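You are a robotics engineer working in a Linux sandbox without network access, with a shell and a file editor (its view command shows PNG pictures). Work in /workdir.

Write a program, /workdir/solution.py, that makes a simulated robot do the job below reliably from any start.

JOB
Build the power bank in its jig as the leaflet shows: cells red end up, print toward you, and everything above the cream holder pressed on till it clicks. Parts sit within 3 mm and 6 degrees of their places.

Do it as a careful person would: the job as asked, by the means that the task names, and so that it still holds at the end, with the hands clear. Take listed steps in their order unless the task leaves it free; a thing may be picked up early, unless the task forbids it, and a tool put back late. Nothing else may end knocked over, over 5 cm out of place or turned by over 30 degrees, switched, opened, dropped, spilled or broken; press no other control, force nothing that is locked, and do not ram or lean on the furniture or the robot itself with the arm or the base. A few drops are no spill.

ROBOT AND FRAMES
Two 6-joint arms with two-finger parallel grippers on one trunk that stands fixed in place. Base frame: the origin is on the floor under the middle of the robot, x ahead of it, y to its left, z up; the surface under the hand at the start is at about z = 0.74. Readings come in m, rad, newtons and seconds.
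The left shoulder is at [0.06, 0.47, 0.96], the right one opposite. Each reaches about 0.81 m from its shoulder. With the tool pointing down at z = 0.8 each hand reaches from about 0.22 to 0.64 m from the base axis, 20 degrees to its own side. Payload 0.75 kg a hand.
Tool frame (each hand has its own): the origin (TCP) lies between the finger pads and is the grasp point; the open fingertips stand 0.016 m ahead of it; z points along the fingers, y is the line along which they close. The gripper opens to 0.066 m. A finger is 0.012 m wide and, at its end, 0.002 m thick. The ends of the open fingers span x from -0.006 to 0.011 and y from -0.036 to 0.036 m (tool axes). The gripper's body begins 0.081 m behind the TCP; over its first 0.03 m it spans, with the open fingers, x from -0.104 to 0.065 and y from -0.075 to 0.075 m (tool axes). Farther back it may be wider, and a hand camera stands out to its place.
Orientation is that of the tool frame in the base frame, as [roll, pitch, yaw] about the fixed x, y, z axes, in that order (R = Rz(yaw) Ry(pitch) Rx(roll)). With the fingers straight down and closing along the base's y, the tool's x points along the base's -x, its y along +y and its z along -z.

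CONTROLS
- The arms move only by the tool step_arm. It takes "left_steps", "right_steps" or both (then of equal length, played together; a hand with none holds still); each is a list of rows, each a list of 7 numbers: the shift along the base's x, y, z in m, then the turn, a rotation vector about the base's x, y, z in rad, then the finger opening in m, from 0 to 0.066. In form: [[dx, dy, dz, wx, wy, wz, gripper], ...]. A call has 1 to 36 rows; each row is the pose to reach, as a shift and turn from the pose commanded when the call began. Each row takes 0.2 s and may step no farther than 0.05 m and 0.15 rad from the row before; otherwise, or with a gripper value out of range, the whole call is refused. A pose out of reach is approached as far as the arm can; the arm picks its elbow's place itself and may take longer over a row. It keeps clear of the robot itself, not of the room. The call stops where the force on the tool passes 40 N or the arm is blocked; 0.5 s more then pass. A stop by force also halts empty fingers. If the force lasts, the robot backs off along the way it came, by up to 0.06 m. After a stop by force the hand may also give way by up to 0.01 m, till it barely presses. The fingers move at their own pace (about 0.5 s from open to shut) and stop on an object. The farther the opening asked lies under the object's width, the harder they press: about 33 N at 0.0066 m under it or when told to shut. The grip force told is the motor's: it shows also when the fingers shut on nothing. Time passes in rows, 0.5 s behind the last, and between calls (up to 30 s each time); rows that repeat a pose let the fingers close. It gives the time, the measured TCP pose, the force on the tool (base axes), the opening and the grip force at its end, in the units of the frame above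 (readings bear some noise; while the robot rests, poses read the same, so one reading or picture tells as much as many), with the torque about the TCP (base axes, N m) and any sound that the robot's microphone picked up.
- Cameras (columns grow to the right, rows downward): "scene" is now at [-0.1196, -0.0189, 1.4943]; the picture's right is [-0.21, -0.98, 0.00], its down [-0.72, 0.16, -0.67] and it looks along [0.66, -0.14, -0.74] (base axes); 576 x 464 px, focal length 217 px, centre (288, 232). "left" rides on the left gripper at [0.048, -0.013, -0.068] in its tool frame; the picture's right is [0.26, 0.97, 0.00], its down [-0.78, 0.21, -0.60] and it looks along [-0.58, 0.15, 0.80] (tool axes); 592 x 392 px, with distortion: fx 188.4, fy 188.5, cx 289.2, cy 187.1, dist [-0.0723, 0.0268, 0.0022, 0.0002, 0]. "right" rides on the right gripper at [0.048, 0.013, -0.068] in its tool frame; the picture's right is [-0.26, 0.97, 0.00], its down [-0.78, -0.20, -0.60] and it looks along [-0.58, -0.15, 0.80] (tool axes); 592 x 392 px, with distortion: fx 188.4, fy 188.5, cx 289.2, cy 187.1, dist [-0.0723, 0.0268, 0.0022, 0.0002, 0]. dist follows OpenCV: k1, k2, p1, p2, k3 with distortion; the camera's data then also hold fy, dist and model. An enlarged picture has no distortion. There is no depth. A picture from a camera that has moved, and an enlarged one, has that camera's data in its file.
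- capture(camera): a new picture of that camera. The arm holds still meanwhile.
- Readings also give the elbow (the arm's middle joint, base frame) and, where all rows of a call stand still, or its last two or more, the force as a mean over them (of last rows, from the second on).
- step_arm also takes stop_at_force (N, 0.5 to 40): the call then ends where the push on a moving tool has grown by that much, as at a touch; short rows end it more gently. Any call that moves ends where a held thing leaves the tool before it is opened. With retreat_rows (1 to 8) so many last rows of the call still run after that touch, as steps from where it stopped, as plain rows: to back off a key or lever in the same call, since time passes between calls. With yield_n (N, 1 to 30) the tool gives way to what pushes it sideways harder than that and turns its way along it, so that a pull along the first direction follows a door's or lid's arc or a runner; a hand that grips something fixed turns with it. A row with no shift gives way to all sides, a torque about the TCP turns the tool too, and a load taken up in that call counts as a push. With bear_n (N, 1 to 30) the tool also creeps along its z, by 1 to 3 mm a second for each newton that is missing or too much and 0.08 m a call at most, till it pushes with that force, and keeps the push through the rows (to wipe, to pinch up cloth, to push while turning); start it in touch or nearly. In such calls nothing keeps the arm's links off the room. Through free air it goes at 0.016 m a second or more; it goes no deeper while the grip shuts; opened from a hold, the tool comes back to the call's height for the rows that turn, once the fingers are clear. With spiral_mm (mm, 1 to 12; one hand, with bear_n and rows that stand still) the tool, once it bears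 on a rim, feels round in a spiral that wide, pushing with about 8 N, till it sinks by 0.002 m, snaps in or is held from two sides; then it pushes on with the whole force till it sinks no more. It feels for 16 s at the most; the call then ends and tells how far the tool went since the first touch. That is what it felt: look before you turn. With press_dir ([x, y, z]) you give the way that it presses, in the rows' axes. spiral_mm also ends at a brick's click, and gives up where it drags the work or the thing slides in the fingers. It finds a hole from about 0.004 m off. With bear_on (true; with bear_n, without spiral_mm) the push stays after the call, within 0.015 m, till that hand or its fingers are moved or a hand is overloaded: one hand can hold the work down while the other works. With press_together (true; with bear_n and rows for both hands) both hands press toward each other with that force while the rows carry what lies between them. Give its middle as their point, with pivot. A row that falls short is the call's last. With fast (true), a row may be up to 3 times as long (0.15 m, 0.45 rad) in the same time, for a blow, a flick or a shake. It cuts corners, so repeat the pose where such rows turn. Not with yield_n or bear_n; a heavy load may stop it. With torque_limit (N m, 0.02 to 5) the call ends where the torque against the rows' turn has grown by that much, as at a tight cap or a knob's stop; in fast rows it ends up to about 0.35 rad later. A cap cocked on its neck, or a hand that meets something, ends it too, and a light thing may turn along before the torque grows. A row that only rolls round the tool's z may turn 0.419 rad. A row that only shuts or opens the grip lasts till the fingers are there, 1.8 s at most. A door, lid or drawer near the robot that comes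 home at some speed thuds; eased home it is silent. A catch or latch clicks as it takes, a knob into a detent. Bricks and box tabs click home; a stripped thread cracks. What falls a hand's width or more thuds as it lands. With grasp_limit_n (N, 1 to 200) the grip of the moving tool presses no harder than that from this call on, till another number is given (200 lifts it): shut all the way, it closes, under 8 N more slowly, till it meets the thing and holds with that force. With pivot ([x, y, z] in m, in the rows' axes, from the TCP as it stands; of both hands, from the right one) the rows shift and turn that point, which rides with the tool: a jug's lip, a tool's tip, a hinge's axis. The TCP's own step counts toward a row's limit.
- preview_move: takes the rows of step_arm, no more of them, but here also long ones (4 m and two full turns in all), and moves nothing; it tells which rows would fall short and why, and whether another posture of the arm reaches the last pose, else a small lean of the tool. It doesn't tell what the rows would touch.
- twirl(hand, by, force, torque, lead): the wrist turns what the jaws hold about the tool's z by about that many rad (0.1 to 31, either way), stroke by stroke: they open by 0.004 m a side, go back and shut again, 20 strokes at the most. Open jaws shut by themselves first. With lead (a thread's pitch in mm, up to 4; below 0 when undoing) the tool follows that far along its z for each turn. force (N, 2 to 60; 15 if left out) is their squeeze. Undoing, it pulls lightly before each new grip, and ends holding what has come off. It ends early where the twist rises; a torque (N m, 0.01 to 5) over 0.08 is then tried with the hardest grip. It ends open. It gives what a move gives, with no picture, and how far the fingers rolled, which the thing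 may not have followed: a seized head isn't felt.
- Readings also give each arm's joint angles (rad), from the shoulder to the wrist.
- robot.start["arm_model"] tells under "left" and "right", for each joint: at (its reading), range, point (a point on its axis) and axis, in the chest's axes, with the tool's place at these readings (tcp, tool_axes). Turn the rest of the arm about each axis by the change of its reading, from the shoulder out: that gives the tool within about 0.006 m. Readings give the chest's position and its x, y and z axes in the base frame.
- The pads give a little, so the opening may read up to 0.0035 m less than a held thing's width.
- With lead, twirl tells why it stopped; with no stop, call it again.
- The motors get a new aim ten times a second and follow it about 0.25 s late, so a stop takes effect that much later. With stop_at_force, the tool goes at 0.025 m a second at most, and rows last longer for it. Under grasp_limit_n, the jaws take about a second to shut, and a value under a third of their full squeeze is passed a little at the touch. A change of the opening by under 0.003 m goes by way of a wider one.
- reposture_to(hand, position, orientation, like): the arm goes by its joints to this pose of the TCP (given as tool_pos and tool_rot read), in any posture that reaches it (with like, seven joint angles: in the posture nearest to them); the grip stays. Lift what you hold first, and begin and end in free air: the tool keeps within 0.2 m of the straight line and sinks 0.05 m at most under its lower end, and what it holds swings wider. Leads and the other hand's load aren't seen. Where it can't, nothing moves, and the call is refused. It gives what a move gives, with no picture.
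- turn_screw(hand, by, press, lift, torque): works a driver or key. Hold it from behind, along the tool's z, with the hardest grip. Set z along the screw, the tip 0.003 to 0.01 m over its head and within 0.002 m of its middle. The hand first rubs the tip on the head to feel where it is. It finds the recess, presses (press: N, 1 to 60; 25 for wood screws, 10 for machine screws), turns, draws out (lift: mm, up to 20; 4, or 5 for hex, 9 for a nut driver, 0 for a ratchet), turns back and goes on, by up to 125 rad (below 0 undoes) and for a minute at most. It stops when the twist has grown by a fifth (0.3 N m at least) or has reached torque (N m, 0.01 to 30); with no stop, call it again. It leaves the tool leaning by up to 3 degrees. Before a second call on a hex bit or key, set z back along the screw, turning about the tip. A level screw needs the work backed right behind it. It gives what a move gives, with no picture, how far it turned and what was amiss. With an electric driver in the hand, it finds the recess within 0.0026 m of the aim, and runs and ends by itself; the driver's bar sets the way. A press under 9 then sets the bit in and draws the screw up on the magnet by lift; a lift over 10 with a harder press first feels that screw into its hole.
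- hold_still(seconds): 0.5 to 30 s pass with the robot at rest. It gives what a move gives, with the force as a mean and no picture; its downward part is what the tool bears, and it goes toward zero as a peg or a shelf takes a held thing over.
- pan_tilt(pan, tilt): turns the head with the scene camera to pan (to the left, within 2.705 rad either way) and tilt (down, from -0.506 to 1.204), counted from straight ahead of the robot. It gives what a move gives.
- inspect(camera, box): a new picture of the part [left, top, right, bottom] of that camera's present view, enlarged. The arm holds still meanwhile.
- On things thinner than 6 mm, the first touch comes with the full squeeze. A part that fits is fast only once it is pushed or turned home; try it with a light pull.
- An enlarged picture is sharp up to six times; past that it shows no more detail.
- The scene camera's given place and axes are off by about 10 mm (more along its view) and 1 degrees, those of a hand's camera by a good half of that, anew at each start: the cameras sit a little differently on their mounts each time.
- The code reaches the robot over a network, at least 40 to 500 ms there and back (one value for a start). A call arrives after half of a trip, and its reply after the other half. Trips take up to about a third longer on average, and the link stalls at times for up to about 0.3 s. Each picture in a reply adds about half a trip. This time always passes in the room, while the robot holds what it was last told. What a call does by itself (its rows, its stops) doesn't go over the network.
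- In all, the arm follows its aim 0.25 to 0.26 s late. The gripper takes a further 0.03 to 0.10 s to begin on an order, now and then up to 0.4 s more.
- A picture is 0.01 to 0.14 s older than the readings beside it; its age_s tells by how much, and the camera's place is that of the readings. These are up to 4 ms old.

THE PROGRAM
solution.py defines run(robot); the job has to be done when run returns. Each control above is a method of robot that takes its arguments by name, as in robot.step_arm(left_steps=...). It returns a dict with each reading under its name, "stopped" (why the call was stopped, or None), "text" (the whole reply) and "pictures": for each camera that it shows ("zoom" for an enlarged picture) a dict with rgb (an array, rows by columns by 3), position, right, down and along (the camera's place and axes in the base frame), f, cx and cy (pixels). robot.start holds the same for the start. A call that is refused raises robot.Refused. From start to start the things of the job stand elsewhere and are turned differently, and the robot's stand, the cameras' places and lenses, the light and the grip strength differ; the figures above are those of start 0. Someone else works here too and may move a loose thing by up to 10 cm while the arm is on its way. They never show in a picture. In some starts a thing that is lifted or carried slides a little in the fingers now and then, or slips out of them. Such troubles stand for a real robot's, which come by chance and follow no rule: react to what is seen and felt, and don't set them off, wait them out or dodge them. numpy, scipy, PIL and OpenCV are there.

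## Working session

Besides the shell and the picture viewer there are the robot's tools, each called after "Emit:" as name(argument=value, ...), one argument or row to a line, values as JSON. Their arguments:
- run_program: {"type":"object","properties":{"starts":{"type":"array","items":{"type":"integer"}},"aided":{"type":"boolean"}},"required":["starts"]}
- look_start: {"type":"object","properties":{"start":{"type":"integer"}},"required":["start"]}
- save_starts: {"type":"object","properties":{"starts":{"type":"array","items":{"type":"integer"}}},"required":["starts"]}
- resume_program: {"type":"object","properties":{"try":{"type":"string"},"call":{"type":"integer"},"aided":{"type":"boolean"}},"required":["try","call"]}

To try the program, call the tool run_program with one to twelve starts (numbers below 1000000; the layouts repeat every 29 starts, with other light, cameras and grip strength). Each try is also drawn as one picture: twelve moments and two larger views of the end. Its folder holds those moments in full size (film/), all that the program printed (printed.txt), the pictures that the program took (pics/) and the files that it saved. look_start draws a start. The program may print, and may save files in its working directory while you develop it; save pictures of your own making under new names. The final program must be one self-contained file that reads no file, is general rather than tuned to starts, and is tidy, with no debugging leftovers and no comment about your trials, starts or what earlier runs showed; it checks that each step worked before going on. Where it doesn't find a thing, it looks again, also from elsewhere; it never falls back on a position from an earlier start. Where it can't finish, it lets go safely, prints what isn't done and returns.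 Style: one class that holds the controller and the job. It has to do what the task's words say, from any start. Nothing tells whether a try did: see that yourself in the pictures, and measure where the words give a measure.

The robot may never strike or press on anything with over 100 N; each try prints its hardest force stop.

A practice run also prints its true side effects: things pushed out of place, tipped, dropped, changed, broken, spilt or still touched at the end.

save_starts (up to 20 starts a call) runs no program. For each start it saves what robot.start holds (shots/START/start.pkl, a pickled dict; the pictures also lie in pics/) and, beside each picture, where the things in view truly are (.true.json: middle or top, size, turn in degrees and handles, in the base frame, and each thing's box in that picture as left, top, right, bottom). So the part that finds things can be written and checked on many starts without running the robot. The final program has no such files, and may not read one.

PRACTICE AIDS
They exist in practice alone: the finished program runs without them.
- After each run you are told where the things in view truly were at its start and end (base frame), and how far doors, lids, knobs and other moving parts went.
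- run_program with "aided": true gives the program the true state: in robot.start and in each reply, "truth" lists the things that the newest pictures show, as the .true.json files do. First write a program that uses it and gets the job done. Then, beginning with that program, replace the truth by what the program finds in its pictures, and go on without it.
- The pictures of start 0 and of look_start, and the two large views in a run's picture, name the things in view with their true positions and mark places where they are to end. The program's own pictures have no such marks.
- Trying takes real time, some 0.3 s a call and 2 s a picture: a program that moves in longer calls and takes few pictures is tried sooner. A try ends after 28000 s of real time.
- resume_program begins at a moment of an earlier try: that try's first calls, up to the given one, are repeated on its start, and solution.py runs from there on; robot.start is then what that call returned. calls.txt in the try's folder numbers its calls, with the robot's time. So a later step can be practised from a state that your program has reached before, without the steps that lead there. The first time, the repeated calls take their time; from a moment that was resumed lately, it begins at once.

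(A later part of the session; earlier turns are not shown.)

```bash
cd /workdir/src; cat f_job.py
```

```text
# ---------------------------------------------------------------- the controller

LEARNING = np.array([0.5, 0.6, 0.35, 0.15, 0.15, 0.15])
PARKED = np.array([-0.15, -0.45, 1.75, 0, 1.6, 0])


class Snag(Exception):
    """A step did not work out."""


class PowerBankBuilder:
    def __init__(self, robot):
        self.robot = robot
        self.random = np.random.default_rng(0)
        self.arms = [self.new_arm("right", 1), self.new_arm("left", -1)]
        self.lenses = robot.start["pictures"]
        self.room = pose(turn(Z * np.pi / 2), (-0.065, -0.6225, -0.748))
        self.head = EYE
        self.things = []
        self.last_seen = {}
        self.mat_colours = {}
        self.most_found = np.inf
        self.owed = 0
        self.popped = 0
        self.built = []
        self.press_tilt = 0
        self.faults = []
        self.note(robot.start)

    # ------------------------------------------------------------ talking to the robot

    @staticmethod
    def new_arm(name, side):
        mirror = np.diag([1, side, 1, 1]) @ MOUNT @ np.diag([side, 1, 1, 1])
        return Record(name=name, signs=np.array([side, 1, 1, side, 1, side]), shoulder=np.array([0.06, -0.47 * side, 0.96]),
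                      mount=mirror, eye=mirror, base=EYE, bias=np.zeros(6), sightings=[], trim=np.zeros((2, 6)), ways=np.zeros(6),
                      width=WIDEST, held=None, declined=np.zeros((0, 6)))

    def note(self, reply):
        """Takes in a reply's readings, and counts the clicks that are still owed and how often something came loose meanwhile."""
        heard = reply.get("heard") or ""
        self.owed = max(self.owed + heard.count("pop") - heard.count("snap"), 0)
        self.popped = self.popped + heard.count("pop") if self.owed else 0
        for arm in self.arms:
            if arm.name + "_tool_pos" in reply:
                rot = Rotation.from_euler("xyz", reply[arm.name + "_tool_rot"]).as_matrix()
                arm.counted = np.array(reply[arm.name + "_joint angles"])[READ] * arm.signs
                arm.joints = joints_for(pose(rot, reply[arm.name + "_tool_pos"] - arm.shoulder), arm.counted, 0.08 * MM, 0.002)
                arm.opening = reply[arm.name + "_gripper_width"]
                if arm.held:
                    arm.held.pose = self.tool(arm) @ inverse(arm.grasp)
        return reply

    def call(self, control, mover=None, aim=None, **arguments):
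        """Runs one of the robot's controls, keeping track of the moving arm's aim and of what the hands hold."""
        reply = self.note(getattr(self.robot, control)(**arguments))
        halted = "commanded pose is now" in (reply.get("stopped") or "")
        short = any("out of reach" in key for key in reply)
        if mover:
            mover.aim = mover.joints if halted else mover.joints + self.lead(mover, mover.joints, mover.ways) if short else aim
        if short:
            mover.declined = np.vstack([mover.declined, aim])
        for arm in self.arms:
            if arm.held and arm.opening < 0.6 * arm.grip_width - MM:
                thing, arm.held = arm.held, None
                self.forget(thing)
                raise Snag("the %s slipped out of the fingers" % thing.part.name)
        if halted or short:
            raise Snag("the %s arm %s" % (mover.name, "was stopped" if halted else "fell short"))
        return reply

    def other(self, arm):
        return self.arms[arm is self.arms[0]]

    def tool(self, arm, joints=None):
        """The tool's true pose in the station's frame."""
        return arm.base @ chain((arm.joints if joints is None else joints) + arm.bias)[0]

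    def postures(self, arm, tools):
        return joint_solutions(inverse(arm.base) @ tools) - arm.bias

    @staticmethod
    def freedom(arm, joints):
        """The leeway of postures; there is none near one that the arm fell short of."""
        return np.where((np.abs(joints[..., None, :] - arm.declined).max(-1) < 0.25).any(-1), 0, leeway(joints))

    def posture_near(self, arm, tools, joints):
        """Of the two postures for each tool pose, the one nearer to these joints."""
        both = self.postures(arm, tools)
        first = np.abs(both[..., 0, :] - joints).sum(-1) < np.abs(both[..., 1, :] - joints).sum(-1)
        return np.where(first[..., None], both[..., 0, :], both[..., 1, :])

    # ------------------------------------------------------------ moving

    def lead(self, arm, joints, ways):
        """How far the joints' aims must lead them so that they move these ways (-1 to 1)."""
        torques = weight_torques(joints)
        trim = np.where(ways > 0, arm.trim[1], arm.trim[0])
        return ways * (DRAG + LOADED_DRAG * np.abs(torques)) - SAG * torques + np.abs(ways) * trim

    def play(self, arm, aims, width=None):
        """Plays joint aims as rows of step_arm; the fingers take up a new opening in the last row."""
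        stops = np.vstack([arm.aim, aims])
        tools = chain(stops)[0]
        strides = np.linalg.norm(offset(tools[:-1], tools[1:]).reshape(-1, 2, 3), axis=2) / [0.04, 0.12]
        aims = np.vstack([np.linspace(a, b, int(stride.max()) + 2)[1:] for a, b, stride in zip(stops, stops[1:], strides)])
        while len(aims) > 36:
            self.play(arm, aims[:30])
            aims = aims[30:]
        rows = np.c_[offset(chain(arm.aim)[0], chain(aims)[0]), np.full(len(aims), arm.width)]
        arm.width = rows[-1, 6] = arm.width if width is None else float(np.clip(width, 0, WIDEST))
        return self.call("step_arm", arm, aims[-1], **{arm.name + "_steps": rows.tolist()})

    def grip(self, arm, width):
        self.play(arm, [arm.aim], width)

    def relax(self, arm):
        """Takes the strain off the joints, so that the arm neither creeps nor bears on anything."""
        arm.ways = np.zeros(6)
        self.play(arm, [arm.joints + self.lead(arm, arm.joints, arm.ways)])

    def swing(self, arm, joints, splits=2):
        """Goes to a posture through free air, in shorter swings if the robot refuses a long one."""
        ways = np.sign(joints - arm.joints)
        aim = np.clip(joints + self.lead(arm, joints, 0.7 * ways), LOWEST + 0.005, HIGHEST - 0.005)
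        tool = chain(aim)[0]
        try:
            self.call("reposture_to", arm, aim, hand=arm.name, position=(tool[:3, 3] + arm.shoulder).tolist(),
                      orientation=Rotation.from_matrix(tool[:3, :3]).as_euler("xyz").tolist(), like=np.insert(aim * arm.signs, 2, 0).tolist())
            arm.ways = ways
            arm.trim *= 0.5
        except self.robot.Refused:
            if splits:
                for stop in ((arm.joints + joints) / 2, joints):
                    self.swing(arm, stop, splits - 1)
            else:
                rows = int(np.abs(joints - arm.joints).sum() / 0.06) + 2
                self.follow(arm, np.linspace(arm.joints, joints, min(rows, 35))[1:], learn=False)

    def follow(self, arm, path, width=None, learn=True):
        """Leads the joints along a path, taking up each joint's slack where it turns back."""
        start = last = arm.joints
        lag, aims, driven = arm.aim - arm.joints, [], np.zeros(6, bool)
        for joints in path:
            moving = np.abs(joints - last) > 0.0005
            arm.ways = np.where(moving, np.sign(joints - last), arm.ways)
            driven |= moving
            lag = np.where(driven, self.lead(arm, joints, arm.ways), lag)
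            if not aims:
                aims.append(start + lag)
            aims.append(joints + lag)
            last = np.where(moving, joints, last)
        reply = self.play(arm, aims, width)
        if learn:
            missing = LEARNING * np.clip(arm.aim - arm.joints - self.lead(arm, arm.joints, arm.ways), -0.008, 0.008)
            telling = np.maximum(np.abs(arm.joints - start), np.abs(last - start)) > 0.003
            arm.trim[(arm.ways > 0).astype(int), np.arange(6)] += np.where(driven & telling, missing, 0)
        return reply

    def straight(self, arm, start, goal, pace):
        """The joint path from a posture straight to a tool pose, in steps of pace metres at most."""
        begin = self.tool(arm, start)
        step = offset(begin, goal)
        rows = int(np.clip(np.ceil(max(np.linalg.norm(step[:3]), 0.2 * np.linalg.norm(step[3:])) / pace), 1, 34))
        return self.posture_near(arm, nudged(begin, np.outer(np.arange(1, rows + 1) / rows, step)), start)

    def glide(self, arm, goal, pace=8 * MM, width=None, learn=True):
        path = self.straight(arm, arm.joints, goal, pace)
        if leeway(path).min() < 0:
            raise Snag("the way leads out of reach")
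        return self.follow(arm, path, width, learn)

    def dip(self, arm, depth):
        """Lowers or raises the tool by the shoulder alone, so that it does not stray."""
        turns = np.linspace(0, -depth / jacobian(arm.joints)[2, 1], count(abs(depth), 2.5 * MM) + 1)[1:]
        self.follow(arm, arm.joints + np.outer(turns, np.eye(6)[1]), learn=False)

    def alight(self, arm, tool, point, tolerance, lever=0.0):
        """Lands a point of the tool where a pose has it, over the last stretch by the shoulder alone."""
        way_down = arm.base[:3, :3] @ jacobian(arm.joints, point)[:3, 1]
        ready = shifted(tool, way_down / way_down[2] * 3.7 * MM)
        self.glide(arm, ready, 4 * MM)
        miss = self.settle(arm, ready, [tolerance, tolerance, 2.5 * MM], point, 8, lever)
        before = carry(self.tool(arm), point) - carry(tool, point)  #D
        for _ in range(3):
            height = (carry(self.tool(arm), point) - carry(tool, point))[2]
            if height > 1.2 * MM:
                self.dip(arm, height + 1.5 * MM)
        print("   alight", self.robot.n, round(miss, 1), (before * 1e3).round(1), ((carry(self.tool(arm), point) - carry(tool, point)) * 1e3).round(1))  #D

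    def bear_down(self, arm, point, most, enough):
        """Bears down with a point of the tool, ever harder up to a force, till that is enough or something comes loose."""
        touching, give, popped = arm.aim, -jacobian(arm.joints, point)[2] / STIFFNESS, self.popped
        start = carry(self.tool(arm), point)  #D
        for shares in np.arange(1, 13).reshape(6, 2) / 12:
            if self.popped <= popped and not enough(shares[-1]):
                reply = self.play(arm, touching + np.outer(most * shares, give))
                print("    F %.1f" % (most * shares[-1]), ((carry(self.tool(arm), point) - start) * 1e3).round(1), reply[arm.name + "_force"])  #D
        self.play(arm, np.linspace(arm.aim, touching, 4)[1:])

    def settle(self, arm, goal, tolerance, point=PAD, tries=4, lever=0.0):
        """Corrects the arm until a point of the tool is where the goal has it, within a tolerance along x, y and z.

        With a lever, all that lies so far from the point has to be about as near."""
        scale = np.r_[np.broadcast_to(tolerance, 3), [1.2 * MM / max(lever, 0.048)] * 3]
        for attempt in range(tries + 1):
            tool = self.tool(arm)
            miss = np.r_[carry(goal, point) - carry(tool, point), offset(tool, goal)[3:]] / scale
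            if np.linalg.norm(miss) < 1 or attempt == tries:
                return np.linalg.norm(miss)
            rows = np.kron(np.eye(2), arm.base[:3, :3]) @ jacobian(arm.joints + arm.bias, point) / scale[:, None]
            self.follow(arm, [arm.joints + np.linalg.solve(rows.T @ rows + np.eye(6) / 0.025 ** 2, rows.T @ miss)])

    def arm_solids(self, arm):
        """The hand, the forearm and what the hand holds, as (shape, pose) pairs."""
        _, axes, points = chain(arm.joints + arm.bias)
        forearm = arm.base @ pose(np.column_stack([np.cross(axes[2], axes[3]), axes[2], axes[3]]), points[2])
        return self.hand_solids(arm) + [(FOREARM_SHAPE, forearm)] + ([(arm.held.part.shape, arm.held.pose)] if arm.held else [])

    def put(self, thing, m):
        """Takes a thing to be at this pose, also within the hand that holds it."""
        thing.pose = m
        for arm in self.arms:
            if arm.held is thing:
                arm.grasp = inverse(m) @ self.tool(arm)

    def lying(self, but=None):
        """The things that no hand holds, as (shape, pose) pairs."""
        return [(thing.part.shape, thing.pose) for thing in self.things if thing is not but and all(thing is not arm.held for arm in self.arms)]

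    def obstacles(self, but=None, arm=None):
        """All that is in a hand's way; with an arm, the other arm too."""
        return placed((ROOM, EYE), (BODY, self.room), (STATION, EYE), (BASE, EYE), *self.lying(but), *(self.arm_solids(self.other(arm)) if arm else []))

    def arm_gaps(self, arm, joints, solids):
        """How far the arm and its load stay from the solids in these postures."""
        tools, _, points = chain(joints + arm.bias)
        tools, points = arm.base @ tools, carry(arm.base, points)
        forearm = points[:, 2:3] + np.linspace(0, 1, 8)[:, None] * (points[:, 3:4] - points[:, 2:3])
        gaps = np.minimum(hand_gaps(tools, arm.opening, solids), distances(forearm, solids, 0.07).min(1) - 0.045)
        if arm.held:
            gaps = np.minimum(gaps, distances(carry(tools @ inverse(arm.grasp), arm.held.part.points), solids).min(1))
        return gaps

    def way_to(self, arm, goal, solids):
        """Postures by way of which the arm gets to the goal without touching anything."""
        start = arm.joints
        ends = self.arm_gaps(arm, np.array([start, goal]), solids)
        tips = self.tool(arm, np.array([start, goal]))[:, :3, 3]

        def free(a, b, margin):
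            path = np.linspace(a, b, int(np.abs(b - a).max() / 0.04) + 3)
            away = np.linalg.norm(self.tool(arm, path)[:, None, :3, 3] - tips, axis=2)
            return (self.arm_gaps(arm, path, solids) > np.minimum((ends - MM + 0.12 * away).min(1), margin)).all()

        def raised(joints, by):
            return np.clip(joints + by * np.array([0, -1, 0.25, 0, 0, 0]), LOWEST + 0.05, HIGHEST - 0.05)

        for margin in (16 * MM, 8 * MM) * int(ends[1] > -4 * MM):
            routes = [[], [raised((start + goal) / 2, 0.2)], [raised((start + goal) / 2, 0.45)]]
            routes += [[raised(start, by), raised(goal, by)] for by in (0.12, 0.25, 0.5, 0.8)]
            routes += [[raised(end, self.random.uniform(0.05, 0.7)) + self.random.normal(0, 0.12, 6) * [1, 0, 1, 1, 1, 0] for end in (start, goal)] for _ in range(25)]
            for route in routes:
                stops = np.clip([start] + route + [goal], LOWEST, HIGHEST)
                if all(free(a, b, margin) for a, b in zip(stops, stops[1:])):
                    return stops
        raise Snag("there is no free way for the %s arm" % arm.name)

    def travel(self, arm, goal):
        """Takes the arm to a posture, in swings that stay near straight lines."""
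        stops = self.way_to(arm, goal, self.obstacles(arm=arm))
        for a, b in zip(stops, stops[1:]):
            for pieces in range(1, 6):
                tips = self.tool(arm, np.linspace(a, b, 8 * pieces + 1))[:, :3, 3]
                bows = np.array([tips[8 * i:8 * i + 9] - np.linspace(tips[8 * i], tips[8 * i + 8], 9) for i in range(pieces)])
                if np.linalg.norm(bows, axis=2).max() < 0.13 and bows[..., 2].min() > -0.03:
                    break
            for joints in np.linspace(a, b, pieces + 1)[1:]:
                self.swing(arm, joints)

    def park(self, arm):
        if np.abs(arm.joints - PARKED).max() > 0.1:
            self.travel(arm, PARKED)

    # ------------------------------------------------------------ looking

    def hand_solids(self, arm):
        return [(body, self.tool(arm)) for body in (fingers_shape(arm.opening), PALM_SHAPE)]

    def look(self, arm, points=None):
        """A picture from a hand's camera (the scene camera, without an arm), enlarged to frame the points."""
        name = arm.name if arm else "scene"
        lens = self.lenses[name]
        size = np.array(lens["rgb"].shape[1::-1])
        low, high = np.zeros(2), size
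        if points is not None:
            local = carry(inverse(self.tool(arm) @ arm.eye if arm else self.head), points.reshape(-1, 3))
            flat = np.clip(local[:, :2] / np.maximum(local[:, 2:], 0.01), -1.6, 1.6)
            k1, k2 = lens.get("dist", (0, 0))[:2]
            square = np.square(flat).sum(1, keepdims=True)
            pixels = np.clip(lens["f"] * flat * (1 + k1 * square + k2 * square ** 2) + [lens["cx"], lens["cy"]], 0, size)
            span = size * np.clip((np.ptp(pixels, axis=0) / size).max(), 1 / 6, 1)
            low = np.clip((pixels.min(0) + pixels.max(0) - span) / 2, 0, size - span)
            high = low + span
        pic = picture(self.call("inspect", camera=name, box=np.r_[low, high].round().astype(int).tolist())["pictures"]["zoom"])
        if arm:
            arm.joints = joints_for(shifted(pic.pose @ inverse(arm.mount), -arm.shoulder), arm.counted, 0.08 * MM, 0.001)
        pic.pose = self.tool(arm) @ arm.eye if arm else self.head
        pic.hands = [body for each in self.arms for body in self.arm_solids(each)[:1 if each is arm else 3]]
        pic.name, pic.blockers = name, placed(*pic.hands).planes
        return pic

    def look_at(self, arm, thing, also=np.zeros((0, 3))):
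        """A picture of a thing and of some more points, with all that may hide the thing."""
        middle = carry(thing.pose, thing.part.middle)
        pic = self.look(arm, np.vstack([middle + (carry(thing.pose, thing.part.points) - middle) * 1.15, middle + 0.02 * np.r_[np.eye(3), -np.eye(3)], also]))
        pic.blockers = placed(*pic.hands, *self.lying(thing), (BASE, EYE), (FIXTURES, EYE), (PLATFORM, self.room)).planes
        return pic

    def vantages(self, arm, target, distance, zeniths=(0, 50 * DEG), n=1500):
        """Postures from which the hand's camera sees a point above the fingertips."""
        zenith, azimuth, roll = self.random.uniform([zeniths[0], -np.pi, -np.pi], [zeniths[1], np.pi, np.pi], (n, 3)).T
        rot = turn(np.outer(azimuth, Z)) @ turn(np.outer(np.pi + zenith, Y)) @ turn(np.outer(roll, Z))
        cameras = pose(rot @ turn(-0.38 * X), target - distance * rot[:, :, 2])
        joints = self.postures(arm, cameras @ inverse(arm.eye)).reshape(-1, 6)
        return joints[self.freedom(arm, joints) > 0.4]

    # ------------------------------------------------------------ calibration

    def find_station(self):
        """Finds the station with the scene camera, and so where the robot stands."""
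        told = picture(self.lenses["scene"]).pose
        for cover in (spread([0.05, 0.03, 0.01], [0.02, 0.02, 0.03]), spread(0.005, 0.01)):
            self.head = self.room @ told
            self.stand()
            pic = self.look(None, STATION.corners[0] * 1.1)
            found = locate(STATION, EYE, pic, cover, 20000)
            self.head = inverse(found.pose) @ self.head
            step = offset(found.pose, EYE)
            self.room = pose(turn(step[5] * Z), step[:3] * [1, 1, 0]) @ self.room
        self.stand()
        pic.pose = self.head
        self.balance(pic)
        return found

    def stand(self):
        for arm in self.arms:
            arm.base = self.room @ pose(at=arm.shoulder)

    def find_fingers(self, arm):
        """Finds how the hand's camera sits, from the fingers in its pictures."""
        found = Record(pose=EYE, cover=about(spread(6 * MM, 0.008), EYE, arm.mount[:3, 3]))
        for width in (0.03, WIDEST):
            self.grip(arm, width)
            pic = self.look(arm, carry(self.tool(arm), np.array([(0, y, z) for y in (-0.04, 0.04) for z in (-0.025, 0.03)])))
            pic.pose, pic.blockers = arm.mount, pic.blockers[:0]
            found = locate(fingers_shape(arm.opening), found.pose, pic, found.cover + spread(0.2 * MM, 0.001), 4000)
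        arm.eye = inverse(found.pose) @ arm.mount
        arm.fingers = inverse(arm.eye), np.linalg.inv(np.linalg.cholesky(found.cover + spread(0.2 * MM, 0.002)))
        return found

    def sight_station(self, arm):
        """Takes the station in the hand camera's view as one more measurement of the arm."""
        pic = self.look(arm)
        doubt = 0.15 if len(arm.sightings) > 3 else 1
        found = locate(STATION, EYE, pic, about(spread(0.015 * doubt, 0.04 * doubt), EYE, pic.pose[:3, 3]), 5000)
        if found.match > 0.45 and found.seen > 80:
            self.balance(pic)
            cover = found.cover + about(spread(0.3 * MM, 0.0015), EYE, pic.pose[:3, 3])
            arm.sightings.append((arm.joints, inverse(pic.pose) @ found.pose, np.linalg.inv(np.linalg.cholesky(cover))))
            self.adjust(arm)
        return found

    def adjust(self, arm):
        """Fits the joints' zeros, the camera's mount and the shoulder's place to all sightings."""
        joints, stations, weights = map(np.array, zip(*arm.sightings))
        eye, base = inverse(arm.fingers[0]), self.room @ pose(at=arm.shoulder)
        usual = np.array([0.01] * 3 + [0.04] * 3 + [0.015, 0.015, 0.004, 0.004, 0.004, 0.02])

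        def misfit(p):
            arm.bias, arm.base, arm.eye = p[:6], nudged(base, p[6:12]), nudged(EYE, p[12:]) @ eye
            misses = weights @ offset(EYE, self.tool(arm, joints) @ arm.eye @ stations)[..., None]
            return np.r_[misses.ravel(), p[:12] / usual, arm.fingers[1] @ p[12:]]

        return misfit(least_squares(misfit, np.zeros(18), loss="soft_l1", f_scale=2, x_scale=0.01, diff_step=None, max_nfev=30).x)

    def calibrate(self, arm):
        side = arm.signs[0]
        for x, y in ((150, -150), (0, 0), (50, -100), (-50, -150), (0, 0), (150, -100), (-70, -100), (0, -50)):
            target = np.array([x if side > 0 else -x - 180, y, 0]) * MM
            joints = self.vantages(arm, target, 0.3)
            tools = self.tool(arm, joints)
            joints = joints[(carry(tools, SKIN[::4, :3])[..., 2].min(1) > 0.14) & (hand_gaps(tools, WIDEST, placed((ROOM, EYE))) > 0.015)]
            novelty = np.min([np.linalg.norm(np.sin((joints - before[0]) / 2), axis=1) for before in arm.sightings or [(PARKED,)]], axis=0)
            self.swing(arm, joints[np.argmax(novelty - 0.08 * np.abs(joints - arm.joints).sum(1))])
            self.sight_station(arm)
        self.swing(arm, PARKED)

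    def prepare(self):
        self.stand()
        for arm in self.arms:
            self.swing(arm, PARKED)
        print(round(self.find_station().match, 2), self.room[:3, 3])  #D
        for arm in self.arms:
            found = self.find_fingers(arm)
            self.calibrate(arm)
            arm.home = arm.base
            print(arm.name, round(found.match, 2), len(arm.sightings), round(self.adjust(arm).std(), 2))  #D
        self.midline = np.mean([arm.home[0, 3] for arm in self.arms])
        self.nearer = self.arms[int(self.midline > 0)]
```

```bash
cd /workdir/src; cat g_plan.py i_survey.py
```

```text
    # ------------------------------------------------------------ planning grasps
    # A part gets from grasp to grasp by being set down on the table or by being handed over.
    # Costs stand for risk; they are infinite for what can't be done.

    def reach_costs(self, arm, *tools):
        """The cost of passing through these tool poses, for both wrist postures."""
        joints = self.postures(arm, np.array(tools))
        room = np.where(np.abs(np.diff(joints, axis=0)).max((0, -1)) < 0.9, self.freedom(arm, joints).min(0), 0)
        return np.where(room > 0.1, (0.3 / np.maximum(room, 0.1)) ** 2, np.inf)

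    def pick_costs(self, arm, tools, widths, room, solids):
        """The cost of coming to these tool poses and of lifting from them, and the opening to come with."""
        back = tools @ pose(at=-RUN_IN * Z)
        costs = self.reach_costs(arm, back, tools, shifted(tools, LIFT * Z)).min(-1)
        ok = np.flatnonzero(np.isfinite(costs) & (carry(tools, PALM_SHAPE.corners.reshape(-1, 3))[..., 2].min(1) > TABLE))
        run_in = np.minimum(*[hand_gaps(tools[ok] @ pose(at=-by * Z), widths[ok] + 2 * SPARES[1], solids) for by in (0.015, RUN_IN)])
        ok, run_in = ok[run_in > -MM], run_in[run_in > -MM]
        openings = np.minimum(widths[ok] + 2 * SPARES[:, None], WIDEST)
        risks = np.array([gap_cost(np.minimum(hand_gaps(tools[ok], opening, solids), run_in)) + gap_cost(own[ok]) for opening, own in zip(openings, room)])
        total, best = np.full(len(tools), np.inf), widths.copy()
        total[ok], best[ok] = costs[ok] + risks.min(0), openings[risks.argmin(0), np.arange(len(ok))]
        return total, best

    def pick_table(self, arm, part, poses, solids):
        """pick_costs for the part at each of these poses, each of its like turns and each grasp."""
        tools = (poses[:, None] @ part.turns)[:, :, None] @ part.grasps
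        repeats = len(poses) * len(part.turns)
        costs, openings = self.pick_costs(arm, tools.reshape(-1, 4, 4), np.tile(part.widths, repeats), np.tile(part.room, repeats), solids)
        return costs.reshape(tools.shape[:3]), openings.reshape(tools.shape[:3])

    @staticmethod
    def slope(arm, part):
        """The turn that makes the far corner of the part's foot its lowest."""
        return np.cross(Z, np.r_[part.slopes * np.sign(-arm.base[:2, 3]), 0])

    def seat_costs(self, arm, part, seat, grasps, widths, solids):
        """The poses in which the part may enter its seat (turned alike, leaning), and their cost with each grasp."""
        goals = (seat @ LEANS[:, None] @ part.turns).reshape(-1, 4, 4)
        tools = (goals[:, None] @ grasps).reshape(-1, 4, 4)
        sloping = (nudged(goals, np.r_[(part.entries[0] + HOVER / 2) * Z, self.slope(arm, part)])[:, None] @ grasps).reshape(-1, 4, 4)
        costs = 3 * self.reach_costs(arm, shifted(tools, part.release.mean() * Z), sloping, shifted(sloping, -HOVER * Z)).min(-1)
        ok = np.flatnonzero(np.isfinite(costs))
        openings, high = np.tile(widths, len(goals))[ok] + 2 * SPARES[0], shifted(tools[ok], part.release[1] * Z)
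        costs[ok] += gap_cost(np.minimum(*[hand_gaps(high @ pose(at=-by * Z), openings, solids) for by in (0, 0.012)]))
        costs[ok] += 0.15 * gap_cost(np.maximum(hand_gaps(tools[ok], openings, solids), 0)) + 1.5 * (1 - tools[ok, 2, 0])
        return goals, costs.reshape(len(goals), -1) + 40 * np.abs(goals[:, 1:2, 2])

    @staticmethod
    def pass_costs(part, grasps, widths, taken):
        """The cost of handing the part from these grasps to the part's grasp number taken, for each like turn."""
        tools = (inverse(part.turns @ part.grasps[taken])[:, None] @ grasps).reshape(-1, 4, 4)
        ok = np.flatnonzero(tools[:, 2, 2] < 0.35)
        taker = placed((fingers_shape(part.widths[taken] + 2 * SPARES[1]), EYE), (fingers_shape(part.widths[taken]), EYE), (PALM_SHAPE, EYE), (WRIST_SHAPE, EYE))
        costs = np.full(len(tools), np.inf)
        costs[ok] = 3 + 2 * gap_cost(np.minimum(*[hand_gaps(tools[ok], np.tile(widths, len(part.turns))[ok] + by, taker) for by in (0, 2 * SPARES[0])]) - MM)
        costs[ok] += 1 + tools[ok, 2, 2]
        return costs.reshape(len(part.turns), -1)

    def free_spot(self, part, arm=None):
        """A place on the table as far as may be from all things: between the arms, or out of the way before one of them."""
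        spots = np.array([(x, y, 0) for x in np.arange(-0.12, 0.121, 0.02) for y in np.arange(-0.35, -0.245, 0.02)])
        spots[:, 0] += 0.3 * self.midline + 0.7 * arm.base[0, 3] if arm else self.midline
        things = np.array([carry(m, body.middle) for body, m in self.lying()] + [Z + Y])
        sizes = np.array([body.size.max() / 2 for body, _ in self.lying()] + [0])
        clear = (np.linalg.norm(spots[:, None, :2] - things[:, :2], axis=2) - sizes).min(1) - part.size.max() / 2
        reach = np.max([np.linalg.norm(spots[:, :2] - each.base[:2, 3], axis=1) for each in ([arm] if arm else self.arms)], 0)
        return spots[np.argmax(np.minimum(clear, 0.04) + 0.3 * np.minimum(clear, 0.14) - 0.5 * np.abs(reach - np.clip(reach, 0.32, 0.53)) - 0.1 * np.abs(spots[:, 1] + 0.3))]

    @staticmethod
    def resting_places(part, spot, attitudes=None):
        """The part's poses on the table at a spot, in its safe attitudes unless others are given."""
        places = part.rests if attitudes is None else attitudes
        at = spot - carry(places, part.middle)
        at[:, 2] = TABLE - carry(places, part.points)[..., 2].min(1)
        return shifted(places, at)

    def rest_costs(self, arm, places, solids):
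        """The poses from which the held thing may be let go onto these places, and their costs."""
        goals = (places[:, None] @ arm.held.part.turns).reshape(-1, 4, 4)
        tips = FINGER_SKIN[:, :3] + arm.grip_width / 2 * Y
        drops = np.maximum(TABLE - carry(goals @ arm.grasp, np.vstack([tips, tips * [1, -1, 1]]))[..., 2].min(1), 0)
        goals, n = shifted(goals, np.outer(drops, Z)), len(goals)
        costs = self.pick_costs(arm, shifted(goals @ arm.grasp, MM * Z), np.full(n, arm.grip_width), np.tile(SPARES[:, None], n), solids)[0]
        return goals, costs + 2 * drops / MM

    def chart(self, thing, seat):
        """For each hand and grasp, what it still costs to get the thing to the seat."""
        part, solids = thing.part, self.obstacles(thing)
        places = self.resting_places(part, self.free_spot(part))
        rest = np.array([self.pick_table(arm, part, places, solids)[0].min(1) for arm in self.arms])
        values = np.array([self.seat_costs(arm, part, seat, part.grasps, part.widths, solids)[1].min(0) for arm in self.arms]) + part.costs
        for _ in range(3):
            from_rest = 3 + (rest + values[:, None]).min((0, 2))
            better = (rest + from_rest[:, None]).min(1)
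            for giver in (0, 1):
                for taken in cheapest(values[1 - giver]):
                    if taken not in part.passes:
                        part.passes[taken] = self.pass_costs(part, part.grasps, part.widths, taken).min(0)
                    better[giver] = np.minimum(better[giver], part.passes[taken] + values[1 - giver, taken])
            values = np.minimum(values, better + part.costs)
        return Record(seat=seat, solids=solids, values=values, places=places, from_rest=3 + (rest + values[:, None]).min((0, 2)))

    def eased_costs(self, arm, thing, grasps, rise, twist, lean):
        """pick_costs for a hand that is raised, and turned so that its fingers turn the thing as they close; with its poses."""
        part, tools, solids = thing.part, shifted(thing.pose @ grasps, rise * Z), self.obstacles(thing)
        widths, room = np.tile(part.widths, len(part.turns)), np.tile(part.room, len(part.turns))
        pivots, swings = pose(at=carry(tools, PAD)), pose(turn(twist * Z + lean * np.cross(tools[:, :3, 1], Z)))
        swings = pivots @ swings @ inverse(pivots)
        if twist or lean:
            widths = widths / np.cos(twist + lean) + 0.012 * np.tan(abs(twist + lean))
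            costs, openings = self.pick_costs(arm, swings @ tools, widths, np.tile(SPARES[:, None], len(tools)), self.obstacles())
            costs += 12 * (widths > 0.5 * part.size.max()) * bool(twist)
            for i in np.flatnonzero(np.isfinite(costs)):
                costs[i] += gap_cost(distances(carry(swings[i] @ thing.pose, part.points) + 4 * MM * Z, solids).min())
        else:
            costs, openings = self.pick_costs(arm, tools, widths, room, solids)
        costs[(np.abs(tools[:, 2, 1]) > 0.3) & bool(rise or twist or lean)] = np.inf
        return costs, openings, inverse(thing.pose) @ tools, inverse(thing.pose) @ swings @ tools

    def best_pick(self, thing, values):
        """The cheapest way to take up a thing that lies somewhere, given what each hand and grasp still cost after it."""
        part, best = thing.part, Record(cost=np.inf)
        grasps = (part.turns[:, None] @ part.grasps).reshape(-1, 4, 4)
        for rise, twist, lean, cost in EASINGS:
            for arm, value in zip(self.arms, values):
                if best.cost > value.min() + cost + 1 and not (twist and part.turns is ROUND):
                    costs, openings, held, aims = self.eased_costs(arm, thing, grasps, rise, twist, lean)
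                    costs += cost + np.tile(value, len(part.turns)) + self.random.uniform(0, thing.mishaps, costs.shape)
                    i = costs.argmin()
                    if costs[i] < best.cost:
                        best = Record(cost=costs[i], arm=arm, grasp=held[i], aim=aims[i], width=part.widths[i % len(part.widths)], opening=openings[i])
        return best

    def best_rake(self, thing):
        """The hand and the first and last tool poses of a stroke in which the shut fingertips draw a thing nearer."""
        part, solids, best = thing.part, self.obstacles(thing), Record(cost=np.inf)
        points = carry(thing.pose, part.points)
        along, tilt, way, roll, length = np.mgrid[-0.4:0.41:0.2, 25:56:5, -30:31:15, 0:181:180, 0.03:0.091:0.02].reshape(5, -1)
        for arm in self.arms:
            hooks = carry(thing.pose, part.middle + np.outer(along, X) * part.size[0] * (part.size[0] > 0.05))
            way_out = np.arctan2(*(hooks - arm.base[:3, 3]).T[1::-1]) + way * DEG
            ahead = turn(np.outer(way_out, Z))[..., 0]
            starts = hooks + 0.02 * ahead
            ends = starts - (length[:, None] + 0.01) * ahead
            starts[:, 2] = ends[:, 2] = points[:, 2].min() + 4 * MM
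            first, last = (fingertip_poses(spots, way_out, tilt * DEG, roll * DEG)[0] for spots in (starts, ends))
            costs = self.reach_costs(arm, shifted(first, 0.025 * Z), first, last).min(-1) + 0.1 * tilt + 0.02 * np.abs(way) - 100 * length - 5 * np.abs(along)
            for i in cheapest(costs, 200):
                gap = hand_gaps(shifted(first[i], np.linspace(0, ends[i] - starts[i], 6)), 0, solids).min()
                follow = np.exp(-np.linalg.norm(points - hooks[i], axis=1) ** 2 / 0.06 ** 2)[:, None] * length[i] * -ahead[i]
                costs[i] += gap_cost(gap) + gap_cost(min(distances(points + share * follow + 4 * MM * Z, solids).min() for share in (0.5, 1)))
                if costs[i] < best.cost:
                    best = Record(cost=costs[i], arm=arm, first=first[i], last=last[i])
        return best

    def best_move(self, arm, chart):
        """What best to do next with the thing that the arm holds: seat it, set it down or hand it over."""
        part, grasp, width = arm.held.part, arm.grasp[None], np.array([arm.grip_width])
        goals, costs = self.seat_costs(arm, part, chart.seat, grasp, width, chart.solids)
        options = [Record(cost=costs.min(), action="seat", goal=goals[costs.argmin()])]
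        goals, costs = self.rest_costs(arm, chart.places, chart.solids)
        costs += chart.from_rest.repeat(len(part.turns))
        options.append(Record(cost=costs.min(), action="rest", goal=goals[costs.argmin()]))
        values = chart.values[int(arm is self.arms[0])]
        for taken in cheapest(values, 60):
            costs = self.pass_costs(part, grasp, width, taken)[:, 0] + values[taken] + self.random.uniform(0, arm.held.mishaps)
            taking = part.turns[costs.argmin()] @ part.grasps[taken]
            options.append(Record(cost=costs.min(), action="pass", grasp=taking, aim=taking, width=part.widths[taken],
                                  opening=min(part.widths[taken] + 2 * SPARES[1], WIDEST)))
        for option in sorted(options, key=lambda option: option.cost)[:12]:
            if option.action == "pass":
                option.goal = self.meeting(arm, option.grasp)
            if np.isfinite(option.cost) and option.goal is not None:
                return option
        raise Snag("there is no way on with the %s" % part.name)

    def meeting(self, giver, grasp):
        """A pose of the held thing, low over the table, at which both hands can hold it; None if there is none."""
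        part, taker, solids = giver.held.part, self.other(giver), self.obstacles()
        poses = pose(Rotation.random(6000, rng=self.random).as_matrix())
        spots = self.free_spot(part) + self.random.uniform([-0.02, -0.03, 0.05], [0.02, 0.03, 0.24], (len(poses), 3))
        poses, costs = shifted(poses, spots - carry(poses, part.middle)), 12 * spots[:, 2]
        for arm, g in ((giver, giver.grasp), (taker, grasp)):
            tools = poses @ g
            joints = np.nan_to_num(self.postures(arm, tools))
            costs += (self.reach_costs(arm, tools, tools @ pose(at=-RUN_IN * Z)) + 0.08 * np.abs(joints - arm.joints).sum(-1)).min(-1)
            costs += 2 * np.maximum(tools[:, 2, 2], 0) + np.maximum(tools[:, 0, 2] * arm.signs[0], -0.3)
            costs[carry(tools, PALM_SHAPE.corners.reshape(-1, 3))[..., 2].min(1) < TABLE + 0.015] = np.inf
        best = poses[cheapest(costs, 250)]
        if len(best):
            gaps = np.min([hand_gaps(best @ g @ pose(at=-by * Z), WIDEST, solids) for g in (giver.grasp, grasp) for by in (0, RUN_IN)]
                          + [distances(carry(best, part.points), solids).min(1)], 0)
            return next(iter(best[gaps > 0.015]), None)
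        return None
    # ------------------------------------------------------------ finding the parts

    def balance(self, pic):
        """Learns a camera's colour cast from the mat in a picture."""
        points = np.insert(np.mgrid[-0.39:0.39:0.01, -0.2:0.1:0.01].reshape(2, -1).T, 2, 0, axis=1)
        pixels = project(pic, points)[0]
        seen = in_view(pic, pixels)
        seen[seen] = ~hidden(points[seen], pic.pose[:3, 3], np.vstack([pic.blockers, placed((FIXTURES, EYE)).planes]))
        if seen.any():
            self.mat_colours[pic.name] = np.vstack([self.mat_colours.get(pic.name, np.zeros((0, 3))), lookup(pic.smooth, pixels[seen])])

    def explain(self, pic, but=None):
        """Tells a picture what is known to be in it, but for one thing."""
        known = self.lying(but) + [(BASE, EYE)]
        pic.gain = np.float32(MAT_COLOUR / np.median(self.mat_colours.get(pic.name, [MAT_COLOUR]), axis=0))
        pic.blockers = placed(*pic.hands, *known, (FIXTURES, EYE), (PLATFORM, self.room)).planes
        pic.cover = about(spread(1.5 * MM, 0.003), EYE, -0.1 * Y)
        pic.expected[:] = 0
        expect(pic, MAT, EYE)
        pic.expected |= np.uint16(2) * (cv2.erode(pic.expected, np.ones((13, 13))) == 0)
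        for body, m in known + [(FIXTURES, EYE)]:
            expect(pic, body, m)
        for body, m in pic.hands + [(WALLS, EYE), (PLATFORM, self.room)]:
            expect(pic, body, m, True)
        return pic

    def overview(self):
        """Pictures of the whole table from the scene camera."""
        for arm in self.arms:
            self.park(arm)
        return [self.look(None, box_corners((self.midline + x, -0.13, 0.01), (0.2, 0.27, 0.02))) for x in (-0.34, 0, 0.34)]

    def peer(self, points, facing=Z, but=None, sights=None):
        """A near picture of some points, if may be from the side that they face, by a hand that stays high over the table."""
        middle, options = points.mean(0), []
        hiders, solids = placed(*self.lying(but), (BASE, EYE), (PLATFORM, self.room)).planes, self.obstacles()
        nearest = max(0.19, 1.1 * np.ptp(points, axis=0).max())
        for arm in self.arms:
            joints = np.vstack([self.vantages(arm, middle, nearest + more, (0, 65 * DEG), 700) for more in (0, 0.04, 0.09, 0.16)])
            tools = self.tool(arm, joints)
            eyes = (tools @ arm.eye)[:, :3, 3]
            costs = 12 * np.linalg.norm(eyes - middle, axis=1) - 5 * unit(eyes - middle) @ facing + 0.2 * np.abs(joints - arm.joints).sum(1)
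            best = cheapest(np.where(carry(tools, SKIN[::4, :3])[..., 2].min(1) > 0.105, costs, np.inf), 60)
            best = best[self.arm_gaps(arm, joints[best], solids) > 0.015] if len(best) else best
            options += [(costs[i] + 6 * hidden(points if sights is None else sights, eyes[i], hiders).mean(), arm, joints[i]) for i in best]
        if not options:
            raise Snag("no camera gets near enough")
        _, arm, joints = min(options, key=lambda option: option[0])
        self.park(self.other(arm))
        self.travel(arm, joints)
        return self.look(arm, points)

    def loose(self, part=None):
        return [thing for thing in self.things if not thing.seated and part in (None, thing.part)]

    def missing(self):
        return [part for part in PARTS if sum(thing.part is part for thing in self.things) < len(part.seats)]

    def forget(self, thing):
        self.things = [each for each in self.things if each is not thing]
        self.last_seen[thing.part.name] = thing.pose[:3, 3]

    def recognise(self, pics, more=()):
        """Looks in some pictures for the missing parts, with more pictures to bear them out.

        It adds those that it is sure of to the things, and tells the doubtful ones, the likeliest first."""
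        grids, doubts, views = [], [], [self.explain(pic) for pic in (*pics, *more)]
        for pic in pics:
            pixels = np.moveaxis(np.mgrid[1:pic.size[1] - 1:2, 1:pic.size[0] - 1:2][::-1], 0, -1).astype(float)
            spots = ray_to_level(pic, pixels, 0.01)
            near = ((spots[..., :2] > AREA[0]) & (spots[..., :2] < AREA[1])).all(-1)
            grids.append(Record(pic=pic, pixels=pixels, spots=spots, near=near, like=likeness(pic.smooth[1:-1:2, 1:-1:2] * pic.gain)))
        for colour in ("slate", "cream", "teal", "red", "green", "black", "orange", "white"):
            kinds, tried = [part for part in PARTS if part.colour == colour], []
            size = min(part.size.max() for part in kinds)
            least = np.inf if len(kinds) > 1 else 1.25
            while len(tried) < 3 + 4 * (least == np.inf) and any(part.colour == colour for part in self.missing()):
                strength, first, pixel, spot = max((blob(grid, colour, size, tried) for grid in grids), key=lambda seed: seed[0])
                if strength < 0.07:
                    break
                seeing = [first] + [pic for pic in views if pic is not first and in_view(pic, project(pic, spot)[0], -20)][:2]
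                found = max((identify(part, seeing, pixel) for part in kinds), key=lambda each: each.score)
                print("    ", first.name, colour, "%.2f" % strength, (spot * 1e3).round(), "%.2f" % found.score, found.part.name if found.score else "")  #D
                if found.score < least:
                    tried.append(spot)
                    doubts.append(found)
                    continue
                self.things.append(found)
                for pic in views:
                    expect(pic, found.part.shape, found.pose)
                    pic.blockers = np.vstack([pic.blockers, placed((found.part.shape, found.pose)).planes])
        return sorted((doubt for doubt in doubts if doubt.score > 0.5), key=lambda doubt: -doubt.score)

    def scrutinise(self, guess, scene):
        """What a guess turns out to be from near by, and the picture that shows it."""
        part, middle = guess.part, carry(guess.pose, guess.part.middle)
        pic = self.peer(box_corners(middle, part.size.max() / 2 + np.array([0.02, 0.02, 0])), unit(Z - 0.5 * unit(middle * [1, 1, 0] + 0.6 * Y)), guess)
        views = [self.explain(each, guess) for each in [pic] + scene if in_view(each, project(each, middle)[0], 10)][:2]
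        options = [identify(kind, views, project(views[0], middle)[0]) for kind in PARTS if kind.colour == part.colour and views]
        return max([judge(part, guess.pose, views, spread(3 * MM, 0.06))] + options, key=lambda each: each.score), pic

    def clear_up(self, doubts, scene):
        """Takes a near look at doubtful things while parts of their colour are missing."""
        for guess in doubts:
            if any(part.colour == guess.part.colour for part in self.missing()) and self.is_vacant(guess):
                found = self.scrutinise(guess, scene)[0]
                print("   doubt", guess.part.name, "%.2f" % guess.score, (guess.pose[:3, 3] * 1e3).round(), found.part.name, "%.2f" % found.score)  #D
                if found.score > (1.1 if found.part.colour == "white" else 0.85) and self.is_vacant(found):
                    self.things.append(found)

    def is_vacant(self, guess):
        """Whether no known thing lies where a guess has its middle."""
        return distances(carry(guess.pose, guess.part.middle), placed(*self.lying())) > 0.3 * min(guess.part.size.min(), 0.02)

    def check_things(self, pics):
        """Forgets the loose things that the pictures no longer show where they were."""
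        for thing in self.loose():
            middle = carry(thing.pose, thing.part.middle)
            views = [self.explain(pic, thing) for pic in pics if in_view(pic, project(pic, middle)[0], 10)][:1]
            check = judge(thing.part, thing.pose, views, spread(MM, 0.02))
            if check.seen > 0.4 and check.score < 0.6 and not self.on_stack(thing):
                print("   gone", thing.part.name, "%.2f" % check.score)  #D
                self.forget(thing)

    def search_for(self, part, scene):
        """Goes over the table with the hands' cameras till a part is found, first where it was lost or may be hidden."""
        spots = np.insert(np.mgrid[-0.52:0.53:0.02, -0.44:0.15:0.02].reshape(2, -1).T, 2, 0.005, axis=1)
        solids = placed(*self.lying(), (BASE, EYE), (FIXTURES, EYE))
        spots = spots[distances(spots, solids) > 2 * MM]
        wanted = 1.0 + 20 * hidden(spots, scene[0].pose[:3, 3], self.explain(scene[0]).blockers)
        wanted *= 1 + 3 * (np.linalg.norm(spots - self.last_seen.get(part.name, Z), axis=1) < 0.13)
        near = np.abs(spots[:, None] - spots).max(2) < 0.105
        for _ in range(30):
            if self.loose(part) or not wanted.any():
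                break
            best = ((near @ wanted) * (wanted > 0)).argmax()
            group = near[best] & (wanted >= wanted[near[best]].max())
            try:
                pic = self.peer(np.vstack([spots[group] + side * 0.02 for side in (-X - Y, X + Y)]), sights=spots[group])
                self.clear_up([guess for guess in self.recognise([pic], scene) if guess.part.colour == part.colour], scene)
                wanted[in_view(pic, project(pic, spots)[0], 10) & ~hidden(spots, pic.pose[:3, 3], pic.blockers) & near[best]] = 0
            except Snag:
                wanted[group] = 0
            wanted[best] = 0
            wanted[group] //= 4

    def survey(self, part):
        """Brings the knowledge of the loose things up to date, and searches hard for a part that is needed now."""
        for looks_left in (2, 1, 0):
            scene = self.overview()
            self.check_things(scene)
            if not looks_left or not self.missing() or len(self.things) >= self.most_found and self.loose(part):
                break
            self.clear_up(self.recognise(scene), scene)
        self.search_for(part, scene)
        self.most_found = len(self.things)
        return scene

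    def examine(self, thing, scene):
        """Makes sure from near by how a thing lies."""
        part, middle = thing.part, carry(thing.pose, thing.part.middle)
        found, pic = self.scrutinise(thing, scene)
        print("   examined", part.name, "%.2f" % found.score, (offset(thing.pose, found.pose) * 1e3).round(1), "tilt %.0f" % (np.arccos(found.pose[2, 2]) / DEG))  #D
        if found.score < 0.75 or found.part is not part:
            self.forget(thing)
            raise Snag("the %s is not where it was" % part.name)
        thing.pose, thing.cover, thing.faced = found.pose, found.cover, False
        self.face(thing, pic)
        if part is SHELL:
            for m in sorted((thing.pose, thing.pose @ HALF_TURN), key=lambda m: m[:3, 1] @ unit(middle - self.arms[int(middle[0] < self.midline)].base[:3, 3]), reverse=True):
                if not thing.faced:
                    with suppress(Snag):
                        self.face(thing, self.explain(self.peer(carry(m, box_corners((0, -0.038, 0.05), (0.04, 0, 0.025))), -m[:3, 1], thing), thing))

    def face(self, thing, pic):
        """Tells a thing's pose from its twin that has the same outline, if the picture shows which is which."""
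        right = faces_right(thing.part, thing.pose, pic) if thing.part.twin is not None and not thing.faced else None
        if right is not None:
            thing.faced = True
            self.put(thing, thing.pose if right else thing.pose @ thing.part.twin)
```

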